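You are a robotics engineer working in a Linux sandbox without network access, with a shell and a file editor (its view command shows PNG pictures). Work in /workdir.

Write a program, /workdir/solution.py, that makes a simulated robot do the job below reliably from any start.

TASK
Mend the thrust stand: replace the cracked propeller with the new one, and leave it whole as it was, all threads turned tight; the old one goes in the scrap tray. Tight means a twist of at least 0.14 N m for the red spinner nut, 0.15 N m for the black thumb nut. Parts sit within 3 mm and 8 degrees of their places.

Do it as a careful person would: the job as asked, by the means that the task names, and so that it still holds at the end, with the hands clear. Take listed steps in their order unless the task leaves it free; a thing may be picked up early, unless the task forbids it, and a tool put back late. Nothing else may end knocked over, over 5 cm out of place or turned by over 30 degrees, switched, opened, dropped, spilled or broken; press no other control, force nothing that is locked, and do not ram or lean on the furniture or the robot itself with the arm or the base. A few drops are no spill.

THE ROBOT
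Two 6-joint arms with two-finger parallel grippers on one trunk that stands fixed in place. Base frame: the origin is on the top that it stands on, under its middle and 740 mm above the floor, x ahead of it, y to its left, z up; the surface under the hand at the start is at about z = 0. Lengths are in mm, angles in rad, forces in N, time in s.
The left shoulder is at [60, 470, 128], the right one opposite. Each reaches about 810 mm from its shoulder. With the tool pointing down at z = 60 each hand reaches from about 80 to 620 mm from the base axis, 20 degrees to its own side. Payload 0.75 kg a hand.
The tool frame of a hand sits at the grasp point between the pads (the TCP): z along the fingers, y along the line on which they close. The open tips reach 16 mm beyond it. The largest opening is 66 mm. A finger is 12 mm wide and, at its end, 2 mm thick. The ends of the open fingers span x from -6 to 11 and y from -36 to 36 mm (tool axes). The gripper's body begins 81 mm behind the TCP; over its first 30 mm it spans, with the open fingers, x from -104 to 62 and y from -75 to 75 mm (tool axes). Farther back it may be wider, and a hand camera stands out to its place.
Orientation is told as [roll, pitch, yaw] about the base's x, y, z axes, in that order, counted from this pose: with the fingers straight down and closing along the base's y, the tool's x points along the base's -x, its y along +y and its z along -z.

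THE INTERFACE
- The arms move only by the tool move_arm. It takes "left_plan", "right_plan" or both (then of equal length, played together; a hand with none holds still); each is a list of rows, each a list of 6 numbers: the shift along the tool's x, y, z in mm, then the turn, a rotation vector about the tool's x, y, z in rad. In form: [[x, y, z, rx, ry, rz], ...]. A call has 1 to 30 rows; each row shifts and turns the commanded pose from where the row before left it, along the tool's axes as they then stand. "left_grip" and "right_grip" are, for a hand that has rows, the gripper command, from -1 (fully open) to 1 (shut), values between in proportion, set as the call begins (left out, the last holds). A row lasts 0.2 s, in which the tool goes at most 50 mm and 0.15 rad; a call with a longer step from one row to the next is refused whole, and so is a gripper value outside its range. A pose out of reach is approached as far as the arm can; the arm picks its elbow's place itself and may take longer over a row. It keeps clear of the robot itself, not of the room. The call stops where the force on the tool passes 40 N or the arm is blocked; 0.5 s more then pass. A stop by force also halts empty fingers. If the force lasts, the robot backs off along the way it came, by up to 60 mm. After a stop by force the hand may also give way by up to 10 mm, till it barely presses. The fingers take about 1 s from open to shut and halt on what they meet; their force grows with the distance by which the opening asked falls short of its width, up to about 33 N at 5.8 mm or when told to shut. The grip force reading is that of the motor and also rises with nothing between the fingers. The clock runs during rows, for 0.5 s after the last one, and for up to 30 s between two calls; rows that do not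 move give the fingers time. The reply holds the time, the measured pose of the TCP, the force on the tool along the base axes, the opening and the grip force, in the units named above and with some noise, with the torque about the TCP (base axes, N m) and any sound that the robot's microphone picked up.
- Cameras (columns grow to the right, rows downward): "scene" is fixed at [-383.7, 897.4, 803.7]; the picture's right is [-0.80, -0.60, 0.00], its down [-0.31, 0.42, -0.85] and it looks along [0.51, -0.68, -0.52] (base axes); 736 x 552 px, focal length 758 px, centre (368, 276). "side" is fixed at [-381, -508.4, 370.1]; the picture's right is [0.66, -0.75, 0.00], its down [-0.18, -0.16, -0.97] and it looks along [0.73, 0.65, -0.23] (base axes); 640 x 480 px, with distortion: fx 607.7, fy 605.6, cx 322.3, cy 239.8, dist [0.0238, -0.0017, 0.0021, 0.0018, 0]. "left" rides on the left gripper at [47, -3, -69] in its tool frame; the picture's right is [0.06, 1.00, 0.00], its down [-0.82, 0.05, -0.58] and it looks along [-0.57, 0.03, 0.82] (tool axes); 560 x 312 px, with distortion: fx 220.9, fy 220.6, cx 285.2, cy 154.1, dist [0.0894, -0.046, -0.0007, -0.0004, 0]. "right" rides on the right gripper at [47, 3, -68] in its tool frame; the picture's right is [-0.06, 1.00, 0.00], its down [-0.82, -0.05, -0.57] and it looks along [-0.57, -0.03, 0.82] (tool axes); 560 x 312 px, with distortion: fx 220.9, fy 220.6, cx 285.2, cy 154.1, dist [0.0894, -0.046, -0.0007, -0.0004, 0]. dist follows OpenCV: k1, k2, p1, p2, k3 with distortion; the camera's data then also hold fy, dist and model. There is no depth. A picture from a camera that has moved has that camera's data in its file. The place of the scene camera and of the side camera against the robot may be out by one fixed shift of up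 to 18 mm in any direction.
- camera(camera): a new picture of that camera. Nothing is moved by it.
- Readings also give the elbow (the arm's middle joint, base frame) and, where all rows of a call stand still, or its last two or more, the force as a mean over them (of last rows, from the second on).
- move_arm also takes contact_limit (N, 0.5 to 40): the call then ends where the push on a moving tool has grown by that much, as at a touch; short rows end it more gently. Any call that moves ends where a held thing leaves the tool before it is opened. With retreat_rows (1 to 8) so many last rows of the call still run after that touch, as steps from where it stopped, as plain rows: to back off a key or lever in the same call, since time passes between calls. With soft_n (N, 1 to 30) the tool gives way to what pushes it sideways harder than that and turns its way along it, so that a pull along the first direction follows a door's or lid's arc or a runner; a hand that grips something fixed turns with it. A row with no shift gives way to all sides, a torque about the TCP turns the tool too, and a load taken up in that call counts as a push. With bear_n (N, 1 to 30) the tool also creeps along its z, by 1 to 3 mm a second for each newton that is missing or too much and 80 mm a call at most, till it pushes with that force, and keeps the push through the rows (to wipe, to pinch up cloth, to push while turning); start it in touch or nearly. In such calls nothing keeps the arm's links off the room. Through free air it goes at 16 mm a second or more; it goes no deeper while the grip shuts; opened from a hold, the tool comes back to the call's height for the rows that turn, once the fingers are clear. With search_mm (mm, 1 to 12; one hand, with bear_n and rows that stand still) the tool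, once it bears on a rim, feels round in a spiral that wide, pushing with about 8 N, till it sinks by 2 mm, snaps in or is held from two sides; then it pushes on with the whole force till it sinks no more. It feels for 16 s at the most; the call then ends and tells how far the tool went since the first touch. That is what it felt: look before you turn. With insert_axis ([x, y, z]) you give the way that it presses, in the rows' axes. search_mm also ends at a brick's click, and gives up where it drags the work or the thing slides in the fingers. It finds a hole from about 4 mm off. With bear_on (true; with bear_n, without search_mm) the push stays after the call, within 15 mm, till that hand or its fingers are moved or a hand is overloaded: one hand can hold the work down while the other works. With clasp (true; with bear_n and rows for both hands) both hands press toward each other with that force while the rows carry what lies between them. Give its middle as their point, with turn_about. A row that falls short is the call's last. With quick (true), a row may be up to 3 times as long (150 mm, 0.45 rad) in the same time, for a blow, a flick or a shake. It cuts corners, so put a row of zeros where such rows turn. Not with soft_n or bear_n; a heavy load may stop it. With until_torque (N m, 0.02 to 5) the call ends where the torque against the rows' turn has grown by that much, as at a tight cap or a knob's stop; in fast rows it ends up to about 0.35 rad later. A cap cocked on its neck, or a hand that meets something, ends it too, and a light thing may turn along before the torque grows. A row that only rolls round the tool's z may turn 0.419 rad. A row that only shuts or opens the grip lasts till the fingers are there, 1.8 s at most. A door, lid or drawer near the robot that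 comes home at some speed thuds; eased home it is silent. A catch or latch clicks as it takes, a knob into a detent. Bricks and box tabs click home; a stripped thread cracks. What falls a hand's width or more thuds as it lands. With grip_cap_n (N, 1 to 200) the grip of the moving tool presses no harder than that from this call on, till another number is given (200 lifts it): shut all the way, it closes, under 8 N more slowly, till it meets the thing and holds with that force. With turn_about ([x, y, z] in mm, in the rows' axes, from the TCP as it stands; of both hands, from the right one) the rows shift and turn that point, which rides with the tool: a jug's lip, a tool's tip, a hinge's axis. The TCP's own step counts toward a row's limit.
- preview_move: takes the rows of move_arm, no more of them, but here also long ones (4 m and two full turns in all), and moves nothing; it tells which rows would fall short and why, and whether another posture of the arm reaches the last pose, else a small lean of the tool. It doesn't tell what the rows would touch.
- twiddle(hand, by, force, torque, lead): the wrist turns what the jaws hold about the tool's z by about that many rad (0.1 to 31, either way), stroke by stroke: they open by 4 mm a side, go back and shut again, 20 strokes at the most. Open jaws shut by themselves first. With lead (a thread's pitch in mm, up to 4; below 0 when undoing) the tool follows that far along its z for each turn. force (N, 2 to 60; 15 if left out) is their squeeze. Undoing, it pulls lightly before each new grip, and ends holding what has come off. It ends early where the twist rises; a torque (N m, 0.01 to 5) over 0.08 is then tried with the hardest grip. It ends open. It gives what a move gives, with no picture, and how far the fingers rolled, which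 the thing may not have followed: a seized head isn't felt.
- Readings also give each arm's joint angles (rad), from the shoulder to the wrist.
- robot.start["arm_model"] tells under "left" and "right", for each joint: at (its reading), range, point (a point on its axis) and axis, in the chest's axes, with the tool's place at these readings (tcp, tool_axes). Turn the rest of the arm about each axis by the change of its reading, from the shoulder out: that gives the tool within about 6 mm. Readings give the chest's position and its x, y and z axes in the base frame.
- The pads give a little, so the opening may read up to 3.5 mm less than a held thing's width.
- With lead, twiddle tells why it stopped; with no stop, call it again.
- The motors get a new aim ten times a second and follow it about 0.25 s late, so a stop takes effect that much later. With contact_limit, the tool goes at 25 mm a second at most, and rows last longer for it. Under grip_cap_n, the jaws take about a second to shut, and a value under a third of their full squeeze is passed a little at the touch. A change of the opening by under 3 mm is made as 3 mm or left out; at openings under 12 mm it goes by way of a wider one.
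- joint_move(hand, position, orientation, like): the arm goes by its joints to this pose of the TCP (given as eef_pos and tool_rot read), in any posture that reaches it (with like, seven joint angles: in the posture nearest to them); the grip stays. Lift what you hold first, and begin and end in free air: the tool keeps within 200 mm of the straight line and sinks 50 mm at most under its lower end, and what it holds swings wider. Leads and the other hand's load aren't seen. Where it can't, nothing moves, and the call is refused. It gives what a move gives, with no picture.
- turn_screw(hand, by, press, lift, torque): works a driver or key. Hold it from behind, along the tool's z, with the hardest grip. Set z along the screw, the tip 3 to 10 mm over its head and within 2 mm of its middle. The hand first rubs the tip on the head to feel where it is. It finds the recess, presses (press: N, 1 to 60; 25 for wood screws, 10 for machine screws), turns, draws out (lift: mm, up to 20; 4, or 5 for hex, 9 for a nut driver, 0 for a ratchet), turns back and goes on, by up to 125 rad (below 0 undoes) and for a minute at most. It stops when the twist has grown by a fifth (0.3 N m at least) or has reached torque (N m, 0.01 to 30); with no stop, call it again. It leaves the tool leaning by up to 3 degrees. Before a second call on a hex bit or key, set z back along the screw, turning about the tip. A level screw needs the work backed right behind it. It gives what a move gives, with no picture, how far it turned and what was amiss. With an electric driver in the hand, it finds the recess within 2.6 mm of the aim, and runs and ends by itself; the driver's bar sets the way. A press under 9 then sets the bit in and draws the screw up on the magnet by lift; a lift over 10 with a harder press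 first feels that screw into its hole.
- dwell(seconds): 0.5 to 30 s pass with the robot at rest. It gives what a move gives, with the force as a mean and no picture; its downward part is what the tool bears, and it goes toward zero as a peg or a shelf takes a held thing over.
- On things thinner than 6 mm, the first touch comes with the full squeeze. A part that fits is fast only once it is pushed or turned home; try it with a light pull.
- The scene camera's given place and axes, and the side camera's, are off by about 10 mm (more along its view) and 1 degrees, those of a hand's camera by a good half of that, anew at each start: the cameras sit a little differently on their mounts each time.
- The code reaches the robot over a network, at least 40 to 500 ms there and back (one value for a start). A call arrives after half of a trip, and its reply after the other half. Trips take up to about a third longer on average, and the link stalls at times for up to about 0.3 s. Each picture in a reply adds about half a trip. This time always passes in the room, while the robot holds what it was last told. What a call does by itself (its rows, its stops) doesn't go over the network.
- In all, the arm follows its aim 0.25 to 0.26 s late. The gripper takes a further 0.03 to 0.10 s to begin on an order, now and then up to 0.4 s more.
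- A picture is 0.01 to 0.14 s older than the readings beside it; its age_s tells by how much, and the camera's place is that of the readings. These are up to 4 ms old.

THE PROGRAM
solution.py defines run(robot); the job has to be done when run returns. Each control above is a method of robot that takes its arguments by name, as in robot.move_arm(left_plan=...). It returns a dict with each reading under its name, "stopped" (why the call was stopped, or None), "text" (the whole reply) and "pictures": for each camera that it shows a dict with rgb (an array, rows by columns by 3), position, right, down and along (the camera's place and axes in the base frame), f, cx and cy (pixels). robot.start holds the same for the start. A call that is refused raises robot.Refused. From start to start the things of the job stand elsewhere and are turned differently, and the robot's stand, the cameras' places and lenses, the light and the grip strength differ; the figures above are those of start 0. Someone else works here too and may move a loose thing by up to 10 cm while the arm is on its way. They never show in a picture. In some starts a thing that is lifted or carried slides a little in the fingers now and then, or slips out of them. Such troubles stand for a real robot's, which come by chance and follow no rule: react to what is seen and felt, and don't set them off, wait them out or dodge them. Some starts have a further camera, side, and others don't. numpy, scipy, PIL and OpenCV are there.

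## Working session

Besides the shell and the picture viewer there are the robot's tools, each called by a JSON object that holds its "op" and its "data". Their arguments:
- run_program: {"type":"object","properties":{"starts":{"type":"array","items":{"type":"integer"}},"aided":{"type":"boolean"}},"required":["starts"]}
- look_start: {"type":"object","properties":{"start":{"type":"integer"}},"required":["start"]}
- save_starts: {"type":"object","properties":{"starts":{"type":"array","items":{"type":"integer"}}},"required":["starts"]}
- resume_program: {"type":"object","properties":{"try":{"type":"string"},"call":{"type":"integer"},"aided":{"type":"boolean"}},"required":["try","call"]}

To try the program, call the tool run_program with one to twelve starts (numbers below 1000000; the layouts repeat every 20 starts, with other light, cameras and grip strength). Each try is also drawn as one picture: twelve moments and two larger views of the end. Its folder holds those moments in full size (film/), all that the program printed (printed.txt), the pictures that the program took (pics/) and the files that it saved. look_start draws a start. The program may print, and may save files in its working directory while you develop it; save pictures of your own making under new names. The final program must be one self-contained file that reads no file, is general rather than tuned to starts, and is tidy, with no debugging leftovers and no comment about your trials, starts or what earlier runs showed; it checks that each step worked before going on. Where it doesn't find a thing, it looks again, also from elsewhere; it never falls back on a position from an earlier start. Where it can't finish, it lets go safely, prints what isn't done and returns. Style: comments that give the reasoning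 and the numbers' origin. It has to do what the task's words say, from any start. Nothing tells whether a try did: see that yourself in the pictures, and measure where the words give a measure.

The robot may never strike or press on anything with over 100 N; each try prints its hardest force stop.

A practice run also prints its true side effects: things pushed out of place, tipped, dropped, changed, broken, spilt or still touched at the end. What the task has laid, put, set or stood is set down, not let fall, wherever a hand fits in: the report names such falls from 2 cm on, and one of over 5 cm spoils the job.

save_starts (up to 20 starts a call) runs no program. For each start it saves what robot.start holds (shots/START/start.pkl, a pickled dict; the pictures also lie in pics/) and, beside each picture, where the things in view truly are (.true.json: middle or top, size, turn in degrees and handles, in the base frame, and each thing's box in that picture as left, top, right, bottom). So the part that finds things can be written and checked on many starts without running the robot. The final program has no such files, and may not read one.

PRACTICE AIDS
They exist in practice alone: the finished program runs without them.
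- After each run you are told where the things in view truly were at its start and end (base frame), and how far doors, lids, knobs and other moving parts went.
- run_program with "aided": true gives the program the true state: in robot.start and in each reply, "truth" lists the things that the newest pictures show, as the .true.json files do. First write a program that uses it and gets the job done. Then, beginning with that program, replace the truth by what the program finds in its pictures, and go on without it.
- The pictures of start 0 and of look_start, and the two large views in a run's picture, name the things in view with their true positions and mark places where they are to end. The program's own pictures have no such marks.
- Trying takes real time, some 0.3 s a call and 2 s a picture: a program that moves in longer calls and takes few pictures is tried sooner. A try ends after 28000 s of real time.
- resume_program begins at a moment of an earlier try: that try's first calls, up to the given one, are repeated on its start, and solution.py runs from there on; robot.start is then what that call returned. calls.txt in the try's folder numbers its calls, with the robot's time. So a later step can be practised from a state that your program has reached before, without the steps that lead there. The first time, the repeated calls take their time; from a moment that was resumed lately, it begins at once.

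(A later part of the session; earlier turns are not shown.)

```bash
cd /workdir/dev; cat src/e_job.py; cat mk.py wrap.py
```

```text
# ----------------------------------------------------------------------------
# The job
# ----------------------------------------------------------------------------

@dataclass(eq=False)
class Thing:
    name: str
    kind: Kind
    arm: Arm
    seat: tuple = None     # of its foot, in the stand's frame
    pin_top: float = 0.    # of the stud or shaft that it goes over
    torque: float = 0.     # N m that make it tight; 0 if it has no thread
    wish: tuple = None     # where to park it if the table is bare there, in the stand's frame
    pose: np.ndarray = None  # where it was last known to be
    mounted: bool = False
    spot: np.ndarray = None  # the parking place kept for it

    @property
    def opening(self):
        return self.kind.width + 15  # room for the hand to be 5 mm off and more


CELL = 5  # the table is mapped in squares this wide, as far as the arms can work on it
CELLS = np.stack(np.mgrid[-150:525:CELL, -600:605:CELL, 0:1], -1)[:, :, 0].astype(float)
READINGS_DOUBT = (7, 7, 7, .07, .07, .07)  # how far a camera may be off before its first fix
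FIXED_DOUBT = (4, 4, 4, .03, .03, .03)     # ... and after it
ATTEMPTS = 5
MOST_STROKES = 14  # a thread takes about seven strokes of the wrist
# Where to aim beside the measured pin when a hole misses it: a little over the play.
AIMS = [(0, 0), (0, 0), (.8, 0), (-.8, 0), (0, .8), (0, -.8), (1.4, .7), (-1.4, -.7)]


class Job:
    def __init__(self, robot):
        self.robot = robot
        self.left, self.right = Arm(robot, "left"), Arm(robot, "right")
        self.active = None  # the arm that is out of its resting place
        self.stand = self.bare = self.tray = None
        self.parts = []
        self.guard_as_found = True

    # Getting about

    def cruise(self, arm):
        """The TCP height at which hand and load clear the stand by 12 mm."""
        tops = [part.seat[2] + part.kind.height for part in self.parts if part.mounted]
        return max(tops + [STUD_TOP]) + max(arm.load.kind.grasp if arm.load else 0, 22) + 12

    def travel(self, arm, goal, opening=None):
        """Rise, cross over everything and come down on the goal; one arm works at a time."""
        if self.active not in (None, arm):
            self.rest(self.active)
        self.active = arm
        height = self.cruise(arm)
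        if norm((arm.pose - goal)[:2, 3]) < 30:
            height = min(height, goal[2, 3])
        corners = [at_height(T, height) for T in (arm.pose, goal) if T[2, 3] < height - 3]
        arm.go(*corners, goal, opening=opening)

    def rest(self, arm):
        self.travel(arm, pointing_down((220, 340 * arm.side, 200)))
        self.active = None

    @staticmethod
    def lookouts(arm):
        """Poses that together show an arm's half of the table.

        The fingers leave a hand camera a strip of 30 degrees, so the hand tilts
        by about that much from one to the next.
        """
        return [pointing_down((x, y * arm.side, z), lean=lean) for x, y, z, lean in
                ((130, 240, 240, -.6), (170, 260, 180, -.4), (200, 200, 240, 0), (220, 200, 240, .45))]

    # Finding things

    def look_round(self):
        """Calibrate the hands, find the stand and the loose things, and map the bare table."""
        fixed = [View(picture, white_balance(picture))
                 for name, picture in self.robot.start["pictures"].items() if name in ("scene", "side")]
        surveys = {arm: self.survey(arm) for arm in (self.left, self.right)}
        views = sum(surveys.values(), [])
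        self.locate_stand(self.densest(fixed + views, "yellow", 75, 60))
        for arm, survey in surveys.items():
            for view in survey:
                arm.place_camera(view)
        self.bare = np.any([view.shows("table", CELLS) > .5 for view in views], axis=0)
        self.list_parts()
        self.new.pose = raised(self.densest(views, "orange", PEG_SEAT + 4, 40), PEG_SEAT)
        self.tray.pose = self.densest(views, "red", TRAY.height / 2, 60)
        self.find(self.new)
        for part in [self.guard, self.spinner, self.washer] + self.nuts:  # the largest chooses first
            self.choose_spot(part)

    def survey(self, arm):
        """Calibrate a hand's camera and take its pictures of the table."""
        views, calibrated = [], False
        for lookout in self.lookouts(arm):
            arm.go(lookout)
            calibrated = calibrated or arm.calibrate()
            views.append(arm.snap())
        self.rest(arm)
        if not calibrated:
            raise GiveUp(f"the {arm.name} camera does not show the fingers clearly")
        for view in views:
            arm.place_camera(view)
            arm.mask_fingers(view)
        return views

    @staticmethod
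    def densest(views, colour, height, size):
        """The place on the table over which most of a colour shows at that height."""
        points = CELLS + height * UP
        votes = sum(view.shows(colour, points) for view in views)
        voters = sum(view.sees(points, view.hidden) for view in views)
        density = cv2.GaussianBlur(votes / np.maximum(voters, 1), None, size / CELL,
                                   borderType=cv2.BORDER_CONSTANT)
        return upright(CELLS.reshape(-1, 3)[density.argmax()])

    def locate_stand(self, guess):
        """Place the stand from two close looks with each hand; these are the first fixes."""
        sightings = []
        for arm in (self.left, self.right):
            good = []
            for x, y, z in ((-25, 70, 170), (-25, 150, 170), (-70, 40, 200), (10, 110, 200), (-70, 120, 160)):
                self.travel(arm, pointing_down(placed(guess, (x, y * arm.side, z))), 66)
                view = arm.look()
                found = self.sight_stand(view, good[-1][2] if good else None, guess)
                if found.share > .3:
                    good.append((arm, view, found.pose))
                if len(good) == 2:
                    break
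            else:
                raise GiveUp(f"the {arm.name} camera does not find the thrust stand")
            sightings += good
        # The readings' angles are poor but their shifts are good, so the stand's
        # heading comes from how each hand moved between its two looks.
        read = np.array([view.reading[:3, 3] for _, view, _ in sightings])
        seen = np.array([placed(inv(stand), view.reading[:3, 3]) for _, view, stand in sightings])
        read_moves, seen_moves = ((p[1::2] - p[::2]) @ (1, 1j, 0) for p in (read, seen))
        yaw = np.angle(read_moves @ seen_moves.conj())
        self.stand = at_height(upright((read - placed(upright((0, 0, 0), yaw), seen)).mean(0), yaw), 0)
        for arm, view, stand in sightings:
            view.eye = self.stand @ inv(stand) @ view.eye
            arm.add_fix(view)

    @staticmethod
    def sight_stand(view, earlier, guess):
        """Fit the stand with its guard on, in a view whose camera may be degrees off."""
        def best(edges, guesses, reaches):
            fits = [fit([view], edges, T, READINGS_DOUBT, reaches, view.eye[:3, 3]) for T in guesses]
            return max(fits, key=lambda found: found.hits)
        places = likely_places([view], GUARD, raised(guess, GUARD_SEAT), 70, count=8)
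        guard = best(GUARD.edges, places + [raised(guess if earlier is None else earlier, GUARD_SEAT)], FAR)
        # The wires look the same every eighth of a turn; the stand below does not.
        return best(STAND_EDGES + [wire_flanks(GUARD_SEAT)],
                    [guard.pose @ upright(-GUARD_SEAT * UP, k * np.pi / 4) for k in range(8)], NEAR)

    def look_at_stand(self, arm, touching=False):
        """A view placed by the stand. Unless the hand is pressing, the arm learns from it."""
        view = arm.look()
        edges = STAND_EDGES + [wire_flanks(GUARD_SEAT)] * self.guard_as_found
        found = fit([view], edges, self.stand, FIXED_DOUBT, pivot=view.eye[:3, 3])
        if found.hits > 100:  # a clear view gives 200 to 500; below 100 a fit can be 2 mm off
            view.eye = self.stand @ inv(found.pose) @ view.eye
            if not touching:
                arm.add_fix(view)
        return view

    @staticmethod
    def measure(view, kind, guess):
        """The pose of a standing thing close to the guess, or None if it is not there."""
        found = fit([view], kind.edges, guess, (5, 5, 3, .01, .01, .1 if kind.period else 1e-4))
        if found.share > .35 and found.hits > 35:  # wrong matches stay under a share of 0.25
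            return upright(found.pose[:3, 3], yaw_of(found.pose))
        return None

    def find(self, thing):
        """Look for a loose thing: where it was, then round about, then all over."""
        arm, kind = thing.arm, thing.kind
        x, y = min(thing.pose[0, 3] - 20, self.stand[0, 3]), thing.pose[1, 3]
        height = 230 if kind is TRAY else kind.height + 105
        viewpoints = [pointing_down((x, y, height))]
        viewpoints += [pointing_down((max(x, 130), y, 230), lean=lean) for lean in (0, .45, -.45)]
        others = [part.pose for part in self.parts if part is not thing and part.kind is kind]
        for viewpoint in viewpoints + self.lookouts(arm):
            self.travel(arm, viewpoint, None if arm.load else 66)
            view = arm.look()
            around, radius = (thing.pose, 140) if viewpoint is viewpoints[0] else (viewpoint, 300)
            found = []
            for level in (PEG_SEAT, 0) if kind is NEW_PROPELLER else (0,):
                places = likely_places([view], kind, at_height(around, level), radius)
                found += [self.measure(view, kind, place) for place in places]
            found = [T for T in found if T is not None and all(norm((T - P)[:2, 3]) > 15 for P in others)]
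            if found:
                thing.pose = found[0]
                return view
        raise GiveUp(f"the {thing.name} is not to be found")

    # Parking

    def list_parts(self):
        """The parts, their seats, and the arm and the parking place for each."""
        # Ties go to the right arm: the tray takes up much of the left side.
        middle = self.left if self.stand[1, 3] > 25 else self.right
        self.nuts = [Thing(f"{arm.name} thumb nut", NUT, arm, (0, POST_Y * arm.side, 74), STUD_TOP, .15,
                           (-105, 150 * arm.side)) for arm in (self.right, self.left)]
        self.guard = Thing("guard", GUARD, middle, (0, 0, GUARD_SEAT), STUD_TOP - 35.5,
                           wish=placed(inv(self.stand), (70, 215 * middle.side, 0))[:2])
        self.spinner = Thing("spinner nut", SPINNER, middle, (0, 0, 70), SHAFT_TOP, .14, (-100, 20 * middle.side))
        self.washer = Thing("washer", WASHER, middle, (0, 0, 60), SHAFT_TOP, wish=(-100, 80 * middle.side))
        self.old = Thing("cracked propeller", OLD_PROPELLER, self.left, (0, 0, 50), SHAFT_TOP, wish=(-100, 200))
        self.new = Thing("new propeller", NEW_PROPELLER, self.right, (0, 0, 50), SHAFT_TOP, wish=(-70, -250))
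        self.tray = Thing("scrap tray", TRAY, self.left)
        self.parts = self.nuts + [self.guard, self.spinner, self.washer, self.old, self.new]
        for part in self.parts:
            part.pose, part.mounted = self.stand @ pose(part.seat), part is not self.new

    def choose_spot(self, part):
        """Keep the bare place nearest to a part's wish at which part and hand have room."""
        def distance_to(point):
            return norm(CELLS[..., :2] - point[:2], axis=-1)

        free = cv2.medianBlur(np.uint8(self.bare), 3)
        for other in self.parts:
            place = other.spot if other.mounted else other.pose
            if other is not part and place is not None:
                for y, radius in other.kind.footprint:
                    free[distance_to(placed(place, (0, y, 0))) < radius] = 0
        room = CELL * cv2.distanceTransform(np.pad(free, 1), cv2.DIST_L2, 5)[1:-1, 1:-1]
        margins = [np.roll(room, -round(y / CELL), 1) - radius - 8 for y, radius in part.kind.footprint]
        margins.append(room - 45)  # for the open fingers
        # The hand is 75 mm wide each way and must clear the trunk's foot (radius 55),
        # the arm's own (105) and the posts; its bracket, 104 mm long, the guard's knob.
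        margins.append(distance_to(np.zeros(2)) - 140)
        margins += [distance_to(part.arm.shoulder) - 190, 540 - distance_to(part.arm.shoulder)]
        margins += [distance_to(placed(self.stand, (0, y, 0))) - 95 for y in (-POST_Y, POST_Y)]
        if part.kind is NUT:
            margins.append(distance_to(self.stand[:3, 3]) - 150)
        if part.kind is not GUARD:  # the bracket would reach over to what stands behind
            margins.append(self.stand[0, 3] - CELLS[..., 0])
        margin = np.min(margins, axis=0)
        cost = distance_to(placed(self.stand, (*part.wish, 0))) + 30 * np.maximum(5 - margin, 0)
        if margin.flat[cost.argmin()] < -8:
            raise GiveUp(f"there is no room to put the {part.name} down")
        part.spot = upright(CELLS.reshape(-1, 3)[cost.argmin()])

    def park(self, part):
        """Set a held part down on its spot, if that is still bare, and see that it stands."""
        arm = part.arm
        for _ in range(ATTEMPTS):
            self.choose_spot(part)
            self.travel(arm, at_height(part.spot @ inv(arm.hold), self.cruise(arm)))
            view = arm.look()
            near = norm(CELLS - part.spot[:3, 3], axis=-1) < max(part.kind.footprint[0][1] - 5, 30)
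            hidden = view.hiding("yellow") if part.kind is GUARD else view.hidden | self.load_mask(arm, view)
            taken = near & view.sees(CELLS, hidden) & (view.shows("table", CELLS) == 0)
            if taken.sum() < 10:  # fewer cells than the smallest thing covers
                break
            self.bare &= ~taken
        self.set_down(part, part.spot)
        part.spot = None
        self.find(part)

    @staticmethod
    def load_mask(arm, view):
        """The pixels that the held part covers."""
        mask = np.zeros_like(view.hidden)
        kind = arm.load.kind
        body = np.vstack([lathe((r + 2, -2), (r + 2, kind.height), y=y) for y, r in kind.footprint])
        pixels = np.int32(view.project(placed(arm.hold, body), arm.mount).clip(-1e4, 1e4))
        return cv2.fillConvexPoly(mask, cv2.convexHull(pixels), 1)

    def set_down(self, part, place):
        """Lower a held part until it is felt to stand, and let go."""
        arm = part.arm
        arm.go(raised(place, 28) @ inv(arm.hold))
        self.measure_hold(arm, arm.look())
        for height in (16, 8, 4, 1, -2, -5, -8, -11, -14):
            arm.go(raised(place, height) @ inv(arm.hold), speed=4, touching=height < 8)
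            if (arm.pose @ arm.hold - place)[2, 3] - height > 4:  # in free air it lags by 2 at most
                break
        part.pose = at_height(arm.pose @ arm.hold, place[2, 3])
        self.let_go(part)

    def let_go(self, part):
        part.arm.fingers(part.opening)
        part.arm.go(raised(part.arm.pose, 35), speed=10)
< truncated lines 288-334 >
...ue
        return False

    def grip_pose(self, part, yaw=0.):
        """The tool pose for gripping a part where it is; yaw is for round ones."""
        arm, kind, lean = part.arm, part.kind, 0.
        if kind is GUARD:
            yaw = wrapped(yaw_of(part.pose), np.pi)
        elif kind.period:  # across the blades, with the camera on the shoulder's side
            yaw = wrapped(yaw_of(part.pose), np.pi) - arm.side * np.pi / 2
        if kind is OLD_PROPELLER:  # leaning, the arm on the tray's side reaches the shaft too
            return pointing_down(placed(part.pose, 6.5 * UP), yaw, .42) @ pose((-2, 0, -15))
        return pointing_down(placed(part.pose, kind.grasp * UP), yaw, lean)

    def pick_up(self, part):
        """Take a loose part, looking again on the way down in case it has been moved."""
        arm = part.arm
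        view = self.find(part)

        def finger_room(yaw):
            tips = placed(upright(part.pose[:3, 3], yaw), box((-8, 0), (-28, -22, 22, 28), (0,)))
            return view.shows("table", tips).mean() - .15 * abs(yaw)
        yaw = max(np.arange(-2, 3) * np.pi / 4, key=finger_room)
        self.travel(arm, raised(self.grip_pose(part, yaw), 60), part.opening)
        for height in (32, 14):
            arm.go(raised(self.grip_pose(part, yaw), height), speed=8)
            seen = self.measure(arm.look(), part.kind, part.pose)
            if seen is None:
                raise Setback("it is no longer where it was seen")
            part.pose = seen
        arm.go(raised(self.grip_pose(part, yaw), 6), speed=4)
        arm.settle(self.grip_pose(part, yaw))
        self.close_on(part)
        self.lift_clear(part, 20)
        self.measure_hold(arm, arm.look())

    def lift_clear(self, part, by):
        """Lift in short steps, each of which brings the part back over its pin."""
        start = part.arm.pose
        for height in np.linspace(0, by, int(by / 8) + 2)[1:]:
            part.arm.go(raised(start, height), speed=4, touching=True)
        if (part.arm.pose - start)[2, 3] < by - 7:
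            raise Setback("it does not come up")
        part.mounted = False

    def take_off(self, part):
        """Take a part off its stud or the shaft, unscrewing it if it has a thread."""
        arm = part.arm
        part.pose = self.stand @ pose(part.seat)
        self.travel(arm, raised(self.grip_pose(part), 50), part.opening)
        view = self.look_at_stand(arm)
        if part.kind in (OLD_PROPELLER, NEW_PROPELLER):  # it may have turned on the shaft
            fits = [fit([view], part.kind.edges, part.pose @ upright((0, 0, 0), yaw), (.3, .3, .3, .01, .01, .1))
                    for yaw in np.arange(-1.5, 1.6, .15)]
            part.pose = upright(part.pose[:3, 3], yaw_of(max(fits, key=lambda found: found.hits).pose))
        arm.go(raised(self.grip_pose(part), 28), speed=6)
        self.look_at_stand(arm)
        for height in (16, 7):
            arm.go(raised(self.grip_pose(part), height), speed=5)
        if part.torque:
            self.unscrew(part)
        else:
            arm.settle(self.grip_pose(part))
            self.close_on(part)
        self.guard_as_found &= part is not self.guard
        self.lift_clear(part, max(part.pin_top + 10 - (arm.pose @ arm.hold)[2, 3], 8))

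    # Threads

    def regrip(self, part, above_seat, sense):
        """Open, wind the wrist back for a full stroke in that sense, and grip the nut anew."""
        arm = part.arm
        arm.fingers(part.opening)
        arm.roll(arm.room(-sense))
        part.pose = raised(self.stand @ pose(part.seat), above_seat)
        arm.settle(self.grip_pose(part, yaw_of(arm.pose)), 1.2)
        self.close_on(part)

    @staticmethod
    def turn_nut(arm, by):
        arm.roll(by, by * PITCH / (2 * np.pi))

    @staticmethod
    def comes_up(arm):
        """Try the held nut with a light pull: 0.025 rad at the shoulder are about 10 N."""
        start = arm.pose
        pull = .025 * max(norm(arm.to_wrist(start)[:2]), 350)
        arm.go(raised(start, pull), speed=5, touching=True)
        return (arm.pose - start)[2, 3] > pull / 2

    def unscrew(self, part):
        arm = part.arm
        for stroke in range(MOST_STROKES):
            self.regrip(part, min(stroke * PITCH, THREAD), -1)
            self.turn_nut(arm, arm.room(-1))
            if self.comes_up(arm):
                return
        raise GiveUp(f"the {part.name} does not come undone")

    def start_thread(self, part):
        """Turn a nut that rests on its thread by a full stroke; tells whether it has caught."""
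        arm = part.arm
        arm.roll(arm.room(-1))
        self.turn_nut(arm, arm.room(1))
        return not self.comes_up(arm)

    def tighten(self, part):
        """Run a nut down and turn on until the twist beyond the wrist's friction is enough."""
        arm, twists = part.arm, []
        for stroke in range(1, MOST_STROKES):
            self.regrip(part, max(THREAD - stroke * PITCH, 0), 1)
            while arm.room(1) > .4:
                self.turn_nut(arm, min(arm.room(1), .8))
                twists.append(arm.twist)
                friction = min(np.median(twists[:14]), .1)
                if len(twists) >= 3 and min(twists[-3:]) - friction > part.torque:
                    return
        raise GiveUp(f"the {part.name} does not get tight")

    # Putting on

    def put_on(self, part):
        """Bring a held part over its pin and down on its seat, and tighten it if it is a nut."""
        arm = part.arm
        seat = self.stand @ pose(part.seat)
        # The stand shows best with the tool at yaw 0, so a propeller goes on crosswise.
        entry = seat @ upright((0, 0, 0), -np.round(yaw_of(inv(arm.hold)) / (np.pi / 2)) * np.pi / 2)
        self.travel(arm, at_height(entry, part.pin_top + 22) @ inv(arm.hold))
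        self.look_at_stand(arm)
        for aim in AIMS:
            if self.enter(part, pose((*aim, 0)) @ entry) and (not part.torque or self.start_thread(part)):
                break
        else:
            raise Setback("it does not go on")
        part.mounted = True
        if part.torque:
            self.tighten(part)
        else:
            if part.kind is NEW_PROPELLER:
                arm.go(raised(entry, 12) @ inv(arm.hold), speed=4, touching=True)
                arm.roll(-np.pi / 2)
                entry = entry @ upright((0, 0, 0), np.pi / 2)
            for height in (6, 1, -4):
                arm.go(raised(entry, height) @ inv(arm.hold), speed=4, touching=True)
        view = self.look_at_stand(arm, touching=True)
        self.measure_hold(arm, view)
        part.pose = view.eye @ inv(arm.mount) @ arm.hold
        self.let_go(part)
        if norm((part.pose - seat)[:3, 3]) > 3:
            raise Setback("it is not on its seat")

    def enter(self, part, entry):
        """Lower a held part's hole over its pin; tells whether it went on."""
        arm = part.arm

        def lower_to(height):
            arm.go(at_height(entry, part.pin_top + height) @ inv(arm.hold), speed=4, touching=height < 4)

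        lower_to(14)
        if not self.measure_hold(arm, self.look_at_stand(arm)):
            raise Setback("it cannot be made out in the fingers")
        for height in (9, 5, 1.5, -3):
            lower_to(height)
        if part.kind is SPINNER:  # its thread begins at its foot, so only turning tells
            return True
        lower_to(-8)
        return (arm.pose @ arm.hold)[2, 3] < part.pin_top - 3

    # The whole

    def move(self, part, deliver):
        """Take a part from wherever it is and deliver it, starting afresh after a setback."""
        for _ in range(ATTEMPTS):
            try:
                self.free_hand(part.arm)
                (self.take_off if part.mounted else self.pick_up)(part)
                return deliver(part)
            except Setback as trouble:
                print(f"{part.name}: {trouble}")
        raise GiveUp(f"the {part.name} failed {ATTEMPTS} times")

    def free_hand(self, arm):
        """Leave a load on its pin or park it, and raise the open hand."""
        part = arm.load
        if part and not part.mounted:
            self.park(part)
        elif arm.pose[2, 3] < self.cruise(arm) - 3:
            arm.fingers(40)
            arm.go(at_height(arm.pose, self.cruise(arm)), speed=12)

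    def steps(self):
        off = self.nuts + [self.guard, self.spinner, self.washer]
        return ([(f"take the {part.name} off", part, self.park) for part in off]
                + [("put the cracked propeller in the scrap tray", self.old, self.scrap)]
                + [(f"put the {part.name} on", part, self.put_on) for part in [self.new] + off[::-1]])

    def withdraw(self):
        if self.active:
            self.free_hand(self.active)
            self.rest(self.active)


def run(robot):
    job = Job(robot)
    job.look_round()
    for _, part, deliver in job.steps():
        job.move(part, deliver)
    job.withdraw()
"mk.py [final] | [stop=N] [run_dir step]"
import sys,pickle,base64,glob
src=''.join(open(f).read() for f in sorted(glob.glob('/workdir/dev/src/*.py')))
open('/workdir/dev/vis.py','w').write(src)
A=sys.argv[1:]
if A!=['final']:
    stop=99;res=None
    if A and A[0].startswith('stop='): stop=int(A.pop(0)[5:])
    if A:
        n,b=pickle.load(open(f'/workdir/runs/{A[0]}/states.pkl','rb'))[int(A[1])];res=(int(A[1]),n,base64.b64encode(b));print('resume at call',n)
    src+=open('/workdir/dev/wrap.py').read()+f'\nSTOP={stop}\nRESUME={res!r}\n'
open('/workdir/solution.py','w').write(src)


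# ======================= development hooks =======================
import pickle,time,traceback,base64,io
np.set_printoptions(precision=2,suppress=True,linewidth=200)
OUT=open('dbg.txt','w');LOG=[];KIN=[]
def P(*a): print('[%d %.0f]'%(RB.n,RB.t),*a,file=OUT,flush=True)
def sh(T): return np.r_[T[:3,3],np.degrees(Rotation.from_matrix(T[:3,:3]).as_euler('xyz'))].round(1)
def st(T): return sh(T@FINGERS_DOWN)
class Rb:
    def __init__(s,r,n): s.r=r;s.start=r.start;s.Refused=r.Refused;s.n=n;s.t=0;s.last=r.start;s.truth=None
    def __getattr__(s,k):
        def f(**kw):
            r=getattr(s.r,k)(**kw);s.n+=1;s.t=r.get('t',s.t);s.truth=r.get('truth')
            if k!='camera':
                s.last=r
                ex=[l for l in r['text'].split('\n') if not l.startswith(('t:','left_','right_','chest','truth')) and 'joints allow' not in l]
                if ex or r['stopped']: P('   !!',ex,r['stopped'])
            return r
        return f
def tru(part):
    key=part.name.replace('left ','').replace('right ','')
    c=[t for t in RB.truth or [] if key in t['name'] and 'centre' in t]
    if not c: return ''
    t=min(c,key=lambda t:norm(np.array(t['centre'][:2])-part.arm.pose[:2,3]))
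    return 'TRUE %s foot %s yaw %s tilt %s'%(t['centre'][:2],t['foot_top_z'][0],t['yaw'],t['tilt'])
def hook(cls,name,after=None,before=None):
    raw=cls.__dict__[name];static=isinstance(raw,staticmethod);f=raw.__func__ if static else raw
    def g(*a,**k):
        if before: before(*a,**k)
        r=f(*a,**k)
        if after: after(r,*a,**k)
        return r
    setattr(cls,name,staticmethod(g) if static else g)
_fit=fit;LAST=[None,None]
def fit(views,edges,guess,*a,**k):
    r=_fit(views,edges,guess,*a,**k);LAST[:]=r,guess;return r
def lf(): return 'hits %.0f share %.2f'%LAST[0][1:]
def h_snap(v,a):
    v.n=RB.n;LOG.append(dict(n=RB.n,h=a.name,view=v,mount=a.mount,gains=a.gains,hold=a.hold if a.load else None,load=a.load and a.load.name,truth=RB.truth))
    for l in LOG[:-40]: pack(l)
def pack(l):
    if 'view' in l:
        v=l.pop('view');l.update(p=dict(v.picture,rgb=cv2.imencode('.png',v.picture['rgb'])[1]),T=v.eye,w=v.opening,read=v.reading)
hook(Arm,'snap',h_snap)
hook(Arm,'calibrate',lambda r,a:P('calib',a.name,step_between(a.told_mount,a.mount)*[1,1,1,57,57,57],lf()))
hook(Arm,'send',lambda r,a,*x,**k:KIN.append((a.name,a.command,a.reading,a.joints,RB.last[a.name+'_contact_force'],RB.last[a.name+'_moment'],a.opening,RB.n)))
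def h_go(r,a,*g,**k):
    e=step_between(g[-1],a.pose);P('      go',a.name[0],st(g[-1]),'e',e[:3].round(1),np.degrees(e[3:]).round(1),'F',RB.last[a.name+'_contact_force'],'w',a.opening,tru(a.load) if a.load else '')
hook(Arm,'go',h_go)
def h_fix(a,v):
    e=step_between(moved(v.reading,a.error(v.reading)),v.eye@inv(a.mount));P('   fix',a.name,e[:3],np.degrees(e[3:]))
hook(Arm,'add_fix',before=h_fix)
hook(Job,'sight_stand',lambda r,*a:P('sight',sh(r.pose),r[1:]))
hook(Job,'locate_stand',lambda r,j,g:P('stand',sh(j.stand),'guess',g[:2,3]))
hook(Job,'look_at_stand',lambda r,*a,**k:P('   standfit',lf()))
hook(Job,'measure',lambda r,*a,**k:P('   measure',sh(LAST[0].pose),lf(),r is not None))
hook(Job,'measure_hold',lambda r,j,a,v:P('   hold',a.load.name,st(a.hold),lf(),'world',sh(inv(j.stand)@v.eye@inv(a.mount)@a.hold),tru(a.load)))
hook(Job,'find',lambda r,j,t,*a:P('found',t.name,sh(t.pose),tru(t)))
hook(Job,'choose_spot',lambda r,j,t:P('spot',t.name,t.spot[:2,3]))
hook(Job,'close_on',lambda r,j,t:P('   closed',t.name,t.arm.opening,RB.last[t.arm.name+'_gripper_force'],st(t.arm.hold),tru(t)))
hook(Job,'turn_nut',lambda r,a,by:P('   turn %.1f twist %.2f w %.1f'%(by,a.twist,a.opening),st(a.pose),RB.last[a.name+'_contact_force'],tru(a.load)))
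hook(Job,'comes_up',lambda r,*a:P('   comes_up',r))
hook(Job,'enter',lambda r,j,t,e,*a:P('ENTER',t.name,r,sh(inv(j.stand)@t.arm.pose@t.arm.hold)))
for nm in('take_off','pick_up','park','put_on','scrap','tighten'): hook(Job,nm,before=lambda j,t,*a,nm=nm:P('==',nm,t.name))
_print=print
def print(*a,**k):
    if not k: P('PRINT',*a)
    _print(*a,**k)
KINDS=dict(NUT=NUT,SPINNER=SPINNER,WASHER=WASHER,GUARD=GUARD,NEW=NEW_PROPELLER,OLD=OLD_PROPELLER,TRAY=TRAY,Job=Job,Arm=Arm,Thing=Thing)
class Pk(pickle.Pickler):
    def persistent_id(s,o):
        if o is RB: return 'robot'
        for k,v in KINDS.items():
            if o is v: return k
class Un(pickle.Unpickler):
    def persistent_load(s,k): return RB if k=='robot' else KINDS[k]
STATES={};STEP=[0]
def h_move(j,part,deliver):
    b=io.BytesIO();Pk(b).dump(j);STATES[STEP[0]]=(RB.n,b.getvalue());P('######## step',STEP[0],part.name);STEP[0]+=1
    if STEP[0]>STOP: raise KeyboardInterrupt
hook(Job,'move',before=h_move)
_run=run
def run(robot):
    global RB
    RB=Rb(robot,RESUME[1] if RESUME else 0);t0=time.time()
    try:
        if RESUME:
            job=Un(io.BytesIO(base64.b64decode(RESUME[2]))).load();STEP[0]=RESUME[0]
            Job.__init__=lambda s,r:s.__dict__.update(job.__dict__);Job.look_round=lambda s:None
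            steps=Job.steps;Job.steps=lambda s:steps(s)[RESUME[0]:]
        _run(RB)
    except KeyboardInterrupt: pass
    except Exception: print(traceback.format_exc()[-900:])
    finally:
        for l in LOG: pack(l)
        pickle.dump(LOG,open('log.pkl','wb'));pickle.dump(KIN,open('kin.pkl','wb'));pickle.dump(STATES,open('states.pkl','wb'));_print('end',RB.n,RB.t,'real',round(time.time()-t0))
```

```bash
cd /workdir/dev; cat src/b_shapes.py src/c_vision.py
```

```text
# ----------------------------------------------------------------------------
# Shapes. Their sizes were measured by fitting these models to close pictures.
# Each has its origin in the middle of its foot, z up and its long side along y.
# ----------------------------------------------------------------------------

# trace(view, eye) gives points on an edge and its direction there, seen from the
# camera pose eye. Across the edge, the mix of the picture's layers (red, green,
# blue, yellowness; the table's blue is 1) rises by more than least. Things of the
# colours in behind may cover it.
Edge = namedtuple("Edge", "trace mix least behind", defaults=[()])
DARK = (1 / 3, 1 / 3, 1 / 3, 0)
LIGHT = (-1 / 3, -1 / 3, -1 / 3, 0)
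NOT_BLUE = (-1, 0, 1, 0)
NOT_RED = (1, 0, 0, 0)
YELLOW = (0, 0, 0, -1)


def box(xs, ys, zs):
    return np.array([[x, y, z] for x in xs for y in ys for z in zs], float)


def lathe(*profile, y=0, count=24):
    """Points on a turned body, from its (radius, height) profile."""
    a = np.arange(count) * 2 * np.pi / count
    return np.vstack([np.c_[r * np.cos(a), y + r * np.sin(a), z + 0 * a] for r, z in profile])


def stretch_of(start, end, count, margin):
    """Points and directions along a straight edge, short of its ends."""
    start, end = np.array(start, float), np.array(end, float)
    share = np.linspace(margin, 1 - margin, count)[:, None]
    return start + share * (end - start), np.tile(unit(end - start), (count, 1))


def joined(pieces):
    return [np.vstack(column) for column in zip(*pieces)]


def solid(corners, mix, spacing, least=.12):
    """The silhouette of the convex body that has these corners."""
    def trace(view, eye):
        rays = corners - eye[:3, 3]
        z = unit(unit(rays).mean(0))
        y = unit(np.cross(z, eye[:3, 0]))
        flat = rays @ np.c_[np.cross(y, z), y] / np.maximum(rays @ z, 1)[:, None]
        hull = corners[cv2.convexHull(np.float32(1000 * flat), returnPoints=False)[:, 0]]
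        sides = np.roll(hull, -1, 0) - hull
        run = np.r_[0, np.cumsum(norm(sides, axis=1))]
        marks = np.arange(spacing / 2, run[-1], spacing)
        side = np.searchsorted(run, marks) - 1
        along = unit(sides[side])
        return hull[side] + along * (marks - run[side])[:, None], along
    return Edge(trace, mix, least)


def trace_fingers(view, eye):
    """Back, end and inner edge of both fingers, in the tool frame."""
    points, along = joined([stretch_of((9.0, 1.51, 15.83), (18.3, 22.74, -31.42), 30, .035),
                            stretch_of((-.51, -.06, 15.93), (8.78, -.02, 15.95), 8, .15),
                            stretch_of((-23.07, 6.14, -44.65), (-.97, -.04, 15.64), 30, .03)])
    points[:, 1] += view.opening / 2
    return joined([(points, along), (points * (1, -1, 1), along * (-1, 1, -1))])


# A generous outline of one shut finger, for masking it out of the pictures.
FINGER_OUTLINE = np.array([(10, 0, 17), (-2, -1, 17), (-25, 4, -45), (-25, 60, -45),
                           (22, 70, -36), (22, 22, -36)], float)


def guard_wires():
    """Centre lines of the guard's five rings and eight spokes, between the joints."""
    bends = [(19, 63.6), (43.4, 55.2), (70.75, 45.5), (98, 36), (98, 1.5)]
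    pieces = []
    for (r, z), count in zip(bends[1:] + [(98, 18.7)], (6, 8, 10, 10, 10)):
        a = (np.arange(.5, 8)[:, None] + np.linspace(.12, .88, count)).ravel() * np.pi / 4
        pieces.append((np.c_[r * np.cos(a), r * np.sin(a), z + 0 * a],
                       np.c_[-np.sin(a), np.cos(a), 0 * a]))
    for a in np.arange(.5, 8) * np.pi / 4:
        spoke = [(r * np.cos(a), r * np.sin(a), z) for r, z in bends]
        pieces += [stretch_of(start, end, 6, .2) for start, end in zip(spoke, spoke[1:])]
    return joined(pieces)


WIRES, WIRE_DIRECTIONS = guard_wires()


def wire_flanks(foot):
    """Both flanks of the guard's 3 mm wires, with its foot at this height."""
    def trace(view, eye):
        wires = WIRES + foot * UP
        flank = 1.53 * unit(np.cross(WIRE_DIRECTIONS, wires - eye[:3, 3]))
        return joined([(wires + flank, WIRE_DIRECTIONS), (wires - flank, -WIRE_DIRECTIONS)])
    return Edge(trace, YELLOW, .4)


def blade(side):
    """A propeller blade: a flat ellipsoid, pitched by 0.3 rad."""
    ball = lathe(*[(np.sin(a), np.cos(a)) for a in np.linspace(0, np.pi, 19)], count=12)
    flat = ball[:, [0, 2, 1]] * (9.5, 40.7, 1.6)
    return placed(pose((0, 47.3, 4.1), (0, .3, 0)), flat) * (side, side, 1)


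POST_Y = 112     # the guard's two posts stand this far to either side of the shaft
STUD_TOP = 87    # height of the threaded studs on the posts
SHAFT_TOP = 77
GUARD_SEAT = 35  # height of the guard's foot while its tabs lie on the posts
PITCH = 1.       # of all three threads, which are right-handed
THREAD = 6       # a nut that rests on its thread's start is this far above its seat

STAND_EDGES = [
    solid(box((-48.6, 48.6), (-131.7, 131.7), (0, 7.5)), NOT_BLUE, 4, .06),  # base plate
    solid(box((-41.7, -14.4), (-96.2, -43.4), (7.5, 24.1)), DARK, 3),        # display
    solid(box((-37.5, -18.8), (-92.65, -47.35), (24.1,)), LIGHT, 3),         # its face
    solid(box((-19.8, 19.8), (-19.8, 19.8), (24, 26)), DARK, 3),             # motor mount
    solid(box((18.5, 42), (-84.4, -39.5), (7.5, 15)), NOT_RED, 3),           # blue controller
] + [solid(lathe((r, foot), (r, top), y=y), NOT_BLUE, r / 2, .06)            # posts, studs
     for y in (-POST_Y, POST_Y) for r, foot, top in ((5.8, 7.5, 70.5), (3, 70.5, STUD_TOP))]
STAND_EDGES = [edge._replace(behind=("yellow", "orange")) for edge in STAND_EDGES]


@dataclass(eq=False)
class Kind:
    """How a kind of thing looks and is held."""
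    edges: list
    colour: str
    inside: np.ndarray      # points that show its colour from any side ...
    outside: np.ndarray     # ... and points round it that do not
    period: float = 0.      # the turn after which it fits its place again; 0 if round
    height: float = 0.
    width: float = 0.       # where it is gripped
    grasp: float = 0.       # TCP above its foot; the fingertips are 16 mm lower
    footprint: tuple = ((0, 13),)  # discs (y, radius) that cover it


NUT = Kind([solid(lathe((6.4, 0), (12.03, 6.7), (12.03, 18)), DARK, 1),
            solid(lathe((3, 18)), DARK, .7, .04)],
           "dark", lathe((4, 13), (9, 13), count=8), lathe((22, 12), count=16),
           height=18, width=24, grasp=22)
SPINNER = Kind([solid(lathe((12.1, 0), (12.1, 13.4), (11.2, 15.5), (9, 19), (5.9, 22.5), (1.7, 25)),
                      (-.2, 1, 0, 0), 1)],
               "red", lathe((4, 10), (9, 10), count=8), lathe((22, 10), count=16),
               height=25, width=25, grasp=19)
# The washer's side mirrors its surroundings, so only its top face has clear edges.
WASHER = Kind([solid(lathe((11.1, 9)), NOT_BLUE, 1, .06), solid(lathe((2.8, 9)), DARK, .7)],
              "grey", lathe((6, 9), (9, 9), count=8), lathe((19, 6), count=16),
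              height=9, width=22, grasp=18)
GUARD = Kind([wire_flanks(0)]
             + [solid(lathe((3.8, 38.5), y=y), (0, 0, 0, 1), 1, .4) for y in (-POST_Y, POST_Y)],
             "yellow", np.vstack([WIRES[::5], box((-9, -6, 6, 9), (-120, -112, -105, 105, 112, 120), (38,))]),
             lathe((57, 50), (145, 36)), period=np.pi,
             height=84, width=26, grasp=85, footprint=((0, 100), (-POST_Y, 17), (POST_Y, 17)))
BLADES = dict(inside=box((-3, 3), (-75, -55, -35, 35, 55, 75), (4,)),
              outside=np.vstack([box((-20, 20), (-60, 60), (4,)), box((-3, 3), (-98, 98), (4,))]),
              period=np.pi, height=10, width=18, grasp=17.5,
              footprint=tuple((y, 20) for y in (0, -35, 35, -70, 70)))
HUB = lathe((8.9, 0), (8.9, 10))
NEW_PROPELLER = Kind([solid(blade(side), NOT_BLUE, 2, .3) for side in (1, -1)]
                     + [solid(HUB, (-.5, .5, .3, 0), 1), solid(lathe((3, 10)), NOT_RED, .5)],
                     "orange", **BLADES)
OLD_PROPELLER = Kind([solid(blade(side), DARK, 2) for side in (1, -1)] + [solid(HUB, DARK, 1)],
                     "dark", **BLADES)
TRAY = Kind([solid(box((-55, 55), (-115, 115), (0, 28)), (-1, 1, 0, 0), 4)], "red",
            box((-45, 0, 45), (-105, -50, 0, 50, 105), (24,)),
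            np.vstack([box((-75, 75), (-90, -30, 30, 90), (18,)), box((-30, 0, 30), (-135, 135), (18,))]),
            period=np.pi, height=28)
TRAY_FLOOR = 4
PEG_SEAT = 18    # the new propeller waits on a peg, on a block this high


# ----------------------------------------------------------------------------
# Pictures
# ----------------------------------------------------------------------------

def ramp(value, zero, one):
    return np.clip((value - zero) / (one - zero), 0, 1)


def sample(image, pixels, beyond=0):
    """Interpolated values of a one-layer image; beyond is the value outside it."""
    flat = np.float32(pixels).reshape(-1, 2)
    rows = len(flat) // 4096 + 1  # cv2.remap takes no map with a side over 32767
    values = cv2.remap(image, np.resize(flat, (rows, 4096, 2)), None, cv2.INTER_LINEAR,
                       borderValue=beyond)
    return values.ravel()[:len(flat)].reshape(pixels.shape[:-1])


def white_balance(picture):
    """Gains that undo a camera's brightness and cast, judged by the pale blue table."""
    pixels = picture["rgb"].reshape(-1, 3).astype(float)
    pixels = pixels[pixels.min(1) > 70]
    blueness = pixels[:, 2] / pixels[:, 0]
    return (.72, .86, 1) / np.median(pixels[blueness >= np.percentile(blueness, 70)], 0)


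class View:
    """A picture, with the best guess at where its camera was (eye)."""

    def __init__(self, picture, gains):
        self.picture = picture
        u, _, v = np.linalg.svd(np.c_[picture["right"], picture["down"], picture["along"]])
        self.told = pose(picture["position"])
        self.told[:3, :3] = u @ v
        self.eye = self.told
        self.reading = self.opening = None  # of the hand, for a hand camera
        r, g, b = np.float32(picture["rgb"] * gains).transpose(2, 0, 1)
        top = np.maximum(np.maximum(r, g), b)
        warmth = r / (b + .01)  # 0.72 on the table, near 1 on anything grey
        self.colours = {
            "yellow": ramp((np.minimum(r, g) - b) / (top + .15), 0, .5) * (g > .66 * r),
            "orange": ramp((r - b) / (top + .1), .3, .5) * (g < .68 * r) * (g > .3 * r),
            "red": ramp((r - g) / (top + .1), .25, .45) * (g < 1.3 * b + .05),
            "dark": ramp(top, .6, .45) * ramp(r - g, .2, .1),
            "grey": ramp(warmth, .77, .85) * ramp(warmth, 1.3, 1.15) * ramp(top, .45, .6),
            "table": np.float32((warmth > .5) & (warmth < .85) & (top > .5)),
        }
        self.layers = np.dstack([r, g, b, self.colours["yellow"]])
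        self.hidden = np.zeros(r.shape, np.uint8)  # 1 where the fingers are in the way

    def project(self, points, eye=None):
        p, eye = self.picture, self.eye if eye is None else eye
        x, y, z = np.moveaxis((points - eye[:3, 3]) @ eye[:3, :3], -1, 0)
        x, y = x / np.maximum(z, 1), y / np.maximum(z, 1)
        k1, k2, p1, p2, k3 = p.get("dist", np.zeros(5))
        r2 = np.minimum(x * x + y * y, 2.4)  # the lens model folds back beyond the corners
        k = 1 + r2 * (k1 + r2 * (k2 + r2 * k3))
        u = x * k + 2 * p1 * x * y + p2 * (r2 + 2 * x * x)
        v = y * k + 2 * p2 * x * y + p1 * (r2 + 2 * y * y)
        return np.stack([u * p["f"] + p["cx"], v * p.get("fy", p["f"]) + p["cy"]], -1)

    def shows(self, colour, points):
        """How clearly (0 to 1) the colour is seen at each point."""
        return sample(self.colours[colour] * (self.hidden == 0), self.project(points))

    def sees(self, points, hidden):
        return sample(hidden, self.project(points), beyond=1) == 0

    def hiding(self, *colours):
        """The hidden pixels, and those in or next to any of these colours."""
        mask = self.hidden
        for colour in colours:
            mask = mask | cv2.dilate(np.uint8(self.colours[colour] > .3), np.ones((7, 7)))
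        return mask

    def match(self, edge, T, reach):
        """Look for an edge of a thing at T, within reach pixels of where it should be.

        Gives the points that found it, their pixels and normals, and how many looked.
        """
        hidden = self.hiding(*edge.behind)
        points, along = edge.trace(self, inv(T) @ self.eye)
        pixels = self.project(placed(T, points))
        tangent = unit(self.project(placed(T, points + .1 * along)) - pixels)
        normal = tangent[:, ::-1] * (1, -1)
        inner = np.all((pixels > 3) & (pixels < np.array(hidden.shape[::-1]) - 4), axis=1)
        visible = inner & (sample(hidden, pixels) == 0)
        offsets = np.arange(-reach - 1.5, reach + 1.51, .5)
        across = pixels[:, None] + normal[:, None] * offsets[:, None]
        across = np.clip(across, 1, np.array(hidden.shape[::-1]) - 2)
        image = self.layers @ np.float32(edge.mix)
        profile = sum(sample(image, across + k * tangent[:, None]) for k in (-1, 0, 1)) / 3
        rise = profile[:, 4:] - profile[:, :-4]
        best = rise[:, 1:-1].argmax(1) + 1
        before, peak, after = (rise[np.arange(len(best)), best + k] for k in (-1, 0, 1))
        offset = offsets[best + 2] + (before - after) / 4 / np.minimum(before - 2 * peak + after, -1e-6)
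        good = visible & (peak >= np.maximum(before, after)) & (peak > edge.least)
        return points[good], (pixels + normal * offset[:, None])[good], normal[good], visible.sum()


# hits: edge points that lie within about a pixel of the model; share: of those in view.
Fit = namedtuple("Fit", "pose hits share")
NEAR = (8, 6, 4, 3, 2, 2)       # pixels to look for edges in, round by round
FAR = (16, 12, 10) + NEAR


def fit(views, edges, guess, doubt, reaches=NEAR, pivot=None):
    """Refine a pose until the model's edges lie on those in the pictures.

    doubt is how far the guess may be off, as a step that turns about the pivot.
    """
    step = np.zeros(6)
    for reach in reaches:
        T = moved(guess, step, pivot)
        matches = [joined([view.match(edge, T, reach) for edge in edges]) for view in views]

        def misses(trial):
            T = moved(guess, trial, pivot)
            return np.concatenate([((view.project(placed(T, points)) - pixels) * normal).sum(1)
                                   for view, (points, pixels, normal, _) in zip(views, matches)])

        miss = misses(step)
        slope = np.array([(misses(step + 1e-4 * e) - miss) / 1e-4 for e in np.eye(6)]).T
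        miss = miss - slope @ step
        for _ in range(6):  # least squares, reweighted so that stray edges hardly count
            weighted = slope.T / (reach ** 2 + 16 * (miss + slope @ step) ** 2)
            step = -solve(weighted @ slope + np.diag(1 / np.square(doubt)), weighted @ miss)
    hits = np.exp(-(miss + slope @ step) ** 2).sum()
    in_view = sum(match[3].sum() for match in matches)
    return Fit(moved(guess, step, pivot), hits, hits / max(in_view, 1))


def likely_places(views, kind, around, radius, spacing=4, count=3):
    """The upright poses within a radius at which a thing's colour shows best."""
    line = np.arange(-radius, radius + 1, spacing)
    places = around[:3, 3] + box(line, line, (0,))
    yaws = yaw_of(around) + (np.arange(-np.pi / 2, np.pi / 2, spacing / 40) if kind.period else np.zeros(1))
    probe = np.vstack([kind.inside, kind.outside])
    weights = np.r_[np.full(len(kind.inside), 1 / len(kind.inside)),
                    np.full(len(kind.outside), -1 / len(kind.outside))]
    scores = np.array([sum(view.shows(kind.colour, places[:, None] + placed(upright((0, 0, 0), yaw), probe))
                           for view in views) @ weights for yaw in yaws])
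    found = []
    while len(found) < count and scores.max() > .15:
        yaw, place = np.unravel_index(scores.argmax(), scores.shape)
        found.append(upright(places[place], yaws[yaw]))
        scores[:, norm(places - places[place], axis=1) < 3 * spacing] = 0
    return found
```

```bash
cd /workdir/dev; sed -n 280,340p src/e_job.py; cat k1.py k2.py; ls ../runs | tail -20; cat ../solution.py | tail -60
```

```text
            if (arm.pose @ arm.hold - place)[2, 3] - height > 4:  # in free air it lags by 2 at most
                break
        part.pose = at_height(arm.pose @ arm.hold, place[2, 3])
        self.let_go(part)

    def let_go(self, part):
        part.arm.fingers(part.opening)
        part.arm.go(raised(part.arm.pose, 35), speed=10)

    def scrap(self, part):
        """Lay the held propeller lengthwise in the middle of the tray."""
        arm = part.arm
        for _ in range(ATTEMPTS):
            self.find(self.tray)
            # Of the two ways round, take the one that leans the hand toward its shoulder.
            turn = min((upright((0, 0, 0), yaw) for yaw in (0, np.pi)),
                       key=lambda turn: norm(arm.to_wrist(self.tray.pose @ turn @ inv(arm.hold))))
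            tray = self.tray.pose @ turn
            for height in (150, 70):
                if tray is not None:
                    self.travel(arm, at_height(tray, height) @ inv(arm.hold))
                    tray = self.measure(arm.look(), TRAY, tray)
            if tray is not None:
                break
        else:
            raise GiveUp("the scrap tray is not where it seems to be")
        self.set_down(part, raised(tray, TRAY_FLOOR))
        arm.go(raised(arm.pose, 110) @ pose((25, 0, 0)), opening=66)
        if self.measure(arm.look(), part.kind, part.pose) is None:
            raise Setback("it is not seen in the tray")

    # Taking hold

    def close_on(self, part):
        """Shut the fingers and see that they have met the part."""
        arm = part.arm
        arm.fingers(0)
        # The pads give by up to 3.5 mm.
        if not -5 < arm.opening - part.kind.width < 3:
            part.mounted = False
            raise Setback("the fingers did not meet it")
        arm.load, arm.hold = part, inv(arm.pose) @ part.pose
        arm.hold[1, 3] = 0  # the fingers centre it
        if not part.kind.period:  # a round part counts as heading the way the tool does
            arm.hold = arm.hold @ upright((0, 0, 0), yaw_of(arm.pose) - yaw_of(part.pose))

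    def measure_hold(self, arm, view):
        """See how the load sits in the fingers; tells whether it could be made out."""
        kind, tool = arm.load.kind, view.eye @ inv(arm.mount)
        doubt = np.array([2, 2, 1, .03, .03, .1 if kind.period else 1e-4])
        for reaches, widen in ((NEAR, 1), (FAR, 3)):  # the second is for a part that has slid
            found = fit([view], kind.edges, tool @ arm.hold, widen * doubt, reaches, placed(tool, 12 * UP))
            if found.share > .3:
                arm.hold = inv(tool) @ found.pose
                return True
        return False

    def grip_pose(self, part, yaw=0.):
        """The tool pose for gripping a part where it is; yaw is for round ones."""
        arm, kind, lean = part.arm, part.kind, 0.
        if kind is GUARD:
from vis import *
import pickle,sys
np.set_printoptions(precision=1,suppress=True,linewidth=200,formatter={'float':lambda x:'%5.1f'%x})
run=sys.argv[1];K=pickle.load(open(f'../runs/{run}/kin.pkl','rb'))
class R: start=pickle.load(open('../shots/%d/start.pkl'%(int(run.split('start')[1])%20),'rb'))
A={h:Arm(R,h) for h in('left','right')};q0={h:A[h].joints for h in A}
for h,cmd,read,q,F,M,w,n in K:
    a=A[h];J=a.forward(q)[1];lag=solve(J,step_between(read,cmd))*1e3;dq=(q-q0[h])*1e3;q0[h]=q
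    if int(sys.argv[2])<=n<=int(sys.argv[3]): print(n,h[0],'rho %3.0f'%norm(a.to_wrist(read)[:2]),'z %3.0f'%read[2,3],'q6 %5.2f'%q[5],'dq',dq.clip(-99,99).round().astype(int),'lag',lag,'Fz',F[2])
from vis import *
import pickle,sys
np.set_printoptions(precision=1,suppress=True,linewidth=220,formatter={'float':lambda x:'%5.1f'%x,'int':lambda x:'%3d'%x})
run=sys.argv[1];K=pickle.load(open(f'../runs/{run}/kin.pkl','rb'))
class R: start=pickle.load(open('../shots/%d/start.pkl'%(int(run.split('start')[1])%20),'rb'))
A={h:Arm(R,h) for h in('left','right')};q0={h:A[h].joints for h in A}
for h,cmd,read,q,F,M,w,n in K:
    a=A[h];J=a.forward(q)[1];lag=solve(J,step_between(read,cmd))*1e3;dq=(q-q0[h])*1e3;q0[h]=q;tau=J.T@np.r_[np.array(F)*1e-3,M]
    if int(sys.argv[2])<=n<=int(sys.argv[3]) and h[0]==sys.argv[4]: print(n,'rho %3.0f'%norm(a.to_wrist(read)[:2]),'z %3.0f'%read[2,3],'dq',dq.clip(-99,99).round().astype(int)[:5],'lag',lag[:5],'tau',-tau[:5]*[1,1,1,10,10],'dz %.1f'%(cmd-read)[2,3])
005_start19
005_start24
005_start4
006_start4
007_start4
008_start24
008_start6
009_start24
010_start24
011_start24
012_start14
012_start18
013_start14
013_start18
014_start20
014_start21
014_start22
015_start20
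015_start22
016_start20
        for start, end in zip([self.reading] + targets, targets):
            for T in line(start, end, speed, .1) + [end]:  # the extra row lets the arm catch up
                change = np.clip(solve(jacobian, step_between(moved(model, offset), T)), -.3, .3)
                joints = joints + change
                way = np.clip(way + change / .001, -1, 1)
                model, jacobian = self.forward(joints)
                commands.append(self.lead(T, jacobian, way))
        return commands, joints, way

    def go(self, *goals, speed=25, opening=None, touching=False):
        """Move the tool through true poses, by speed mm a row."""
        targets = [self.within_reach(moved(goal, -self.error(goal))) for goal in goals]
        distance = norm(targets[-1][:3, 3] - self.reading[:3, 3])
        self.bias *= np.exp(-distance / 200)  # what was learnt holds near there only
        commands, joints, way = self.plan(targets, speed)
        if abs(joints[5]) > ROLL_LIMIT + .07:  # the short way round would hit the wrist's stop
            self.roll(-self.joints[5])
            commands, joints, way = self.plan(targets, speed)
        self.send(line(self.command, commands[0], 45, .14) + commands[1:], opening)
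        if distance < 30 and not touching:  # long moves overshoot, which says nothing of the lag
            short = solve(self.forward(self.joints)[1], step_between(self.reading, targets[-1]))
            self.bias += .5 * np.clip(short, -.004, .004) * [way == -1, way == 1]

    def settle(self, goal, within=1.):
        """Go to the goal, and correct up to twice if the tool rests beside it."""
        for _ in range(3):
            if norm((self.pose - goal)[:3, 3] * (1, 1, .5)) < within:
                return
            self.go(goal, speed=6)

    def roll(self, by, advance=0., opening=None):
        """Roll about the tool's z, and advance along it."""
        count = int(abs(by) / .41) + 1  # a pure roll may take 0.419 rad a row
        self.send([self.command @ pose(share * advance * UP, share * by * UP)
                   for share in np.arange(1, count + 1) / count], opening)

    def fingers(self, opening):
        """Open or shut where the tool stands; the four rows cover a late start."""
        self.load = None
        slack = self.slack()
        self.send(line(self.command, slack, 45, .14) + [slack] * 3, opening)


np.set_printoptions(precision=1,suppress=True,linewidth=220,formatter={'float':lambda x:'%5.1f'%x})
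import pickle
def run(robot):
    a=Arm(robot,'right');a.go(pointing_down((200,-60,170)));C=pointing_down((200,-60,170));O=[];note=a.note
    def n2(r): note(r);a.r=r
    a.note=n2
    def rec(tag): O.append((tag,a.r['t'],solve(a.forward(a.joints)[1],step_between(a.reading,a.command))*1e3,step_between(a.reading,a.command)*[1,1,1,1e3,1e3,1e3],a.r['right_contact_force']))
    def probe(tag,n=1):
        for sg in(1,)*n:
            d=moved(C,sg*a.forward(a.joints)[1]@np.array([1,1,1,1,1,1])*-.035)
            a.send(line(a.command,d,12,.1)+[d,d]+line(d,C,4,.1)+[C]);rec(tag)
    probe('probe',8)
    for k in range(5): a.note(robot.dwell(seconds=4));rec('dwell')
    for k in range(5): a.send([C]*5);rec('still')
    probe('probe',2)
    for k in range(3): a.roll(1.9,0);a.roll(-1.9,0);rec('roll ');probe('probe',2)
    pickle.dump(O,open('o.pkl','wb'))
```

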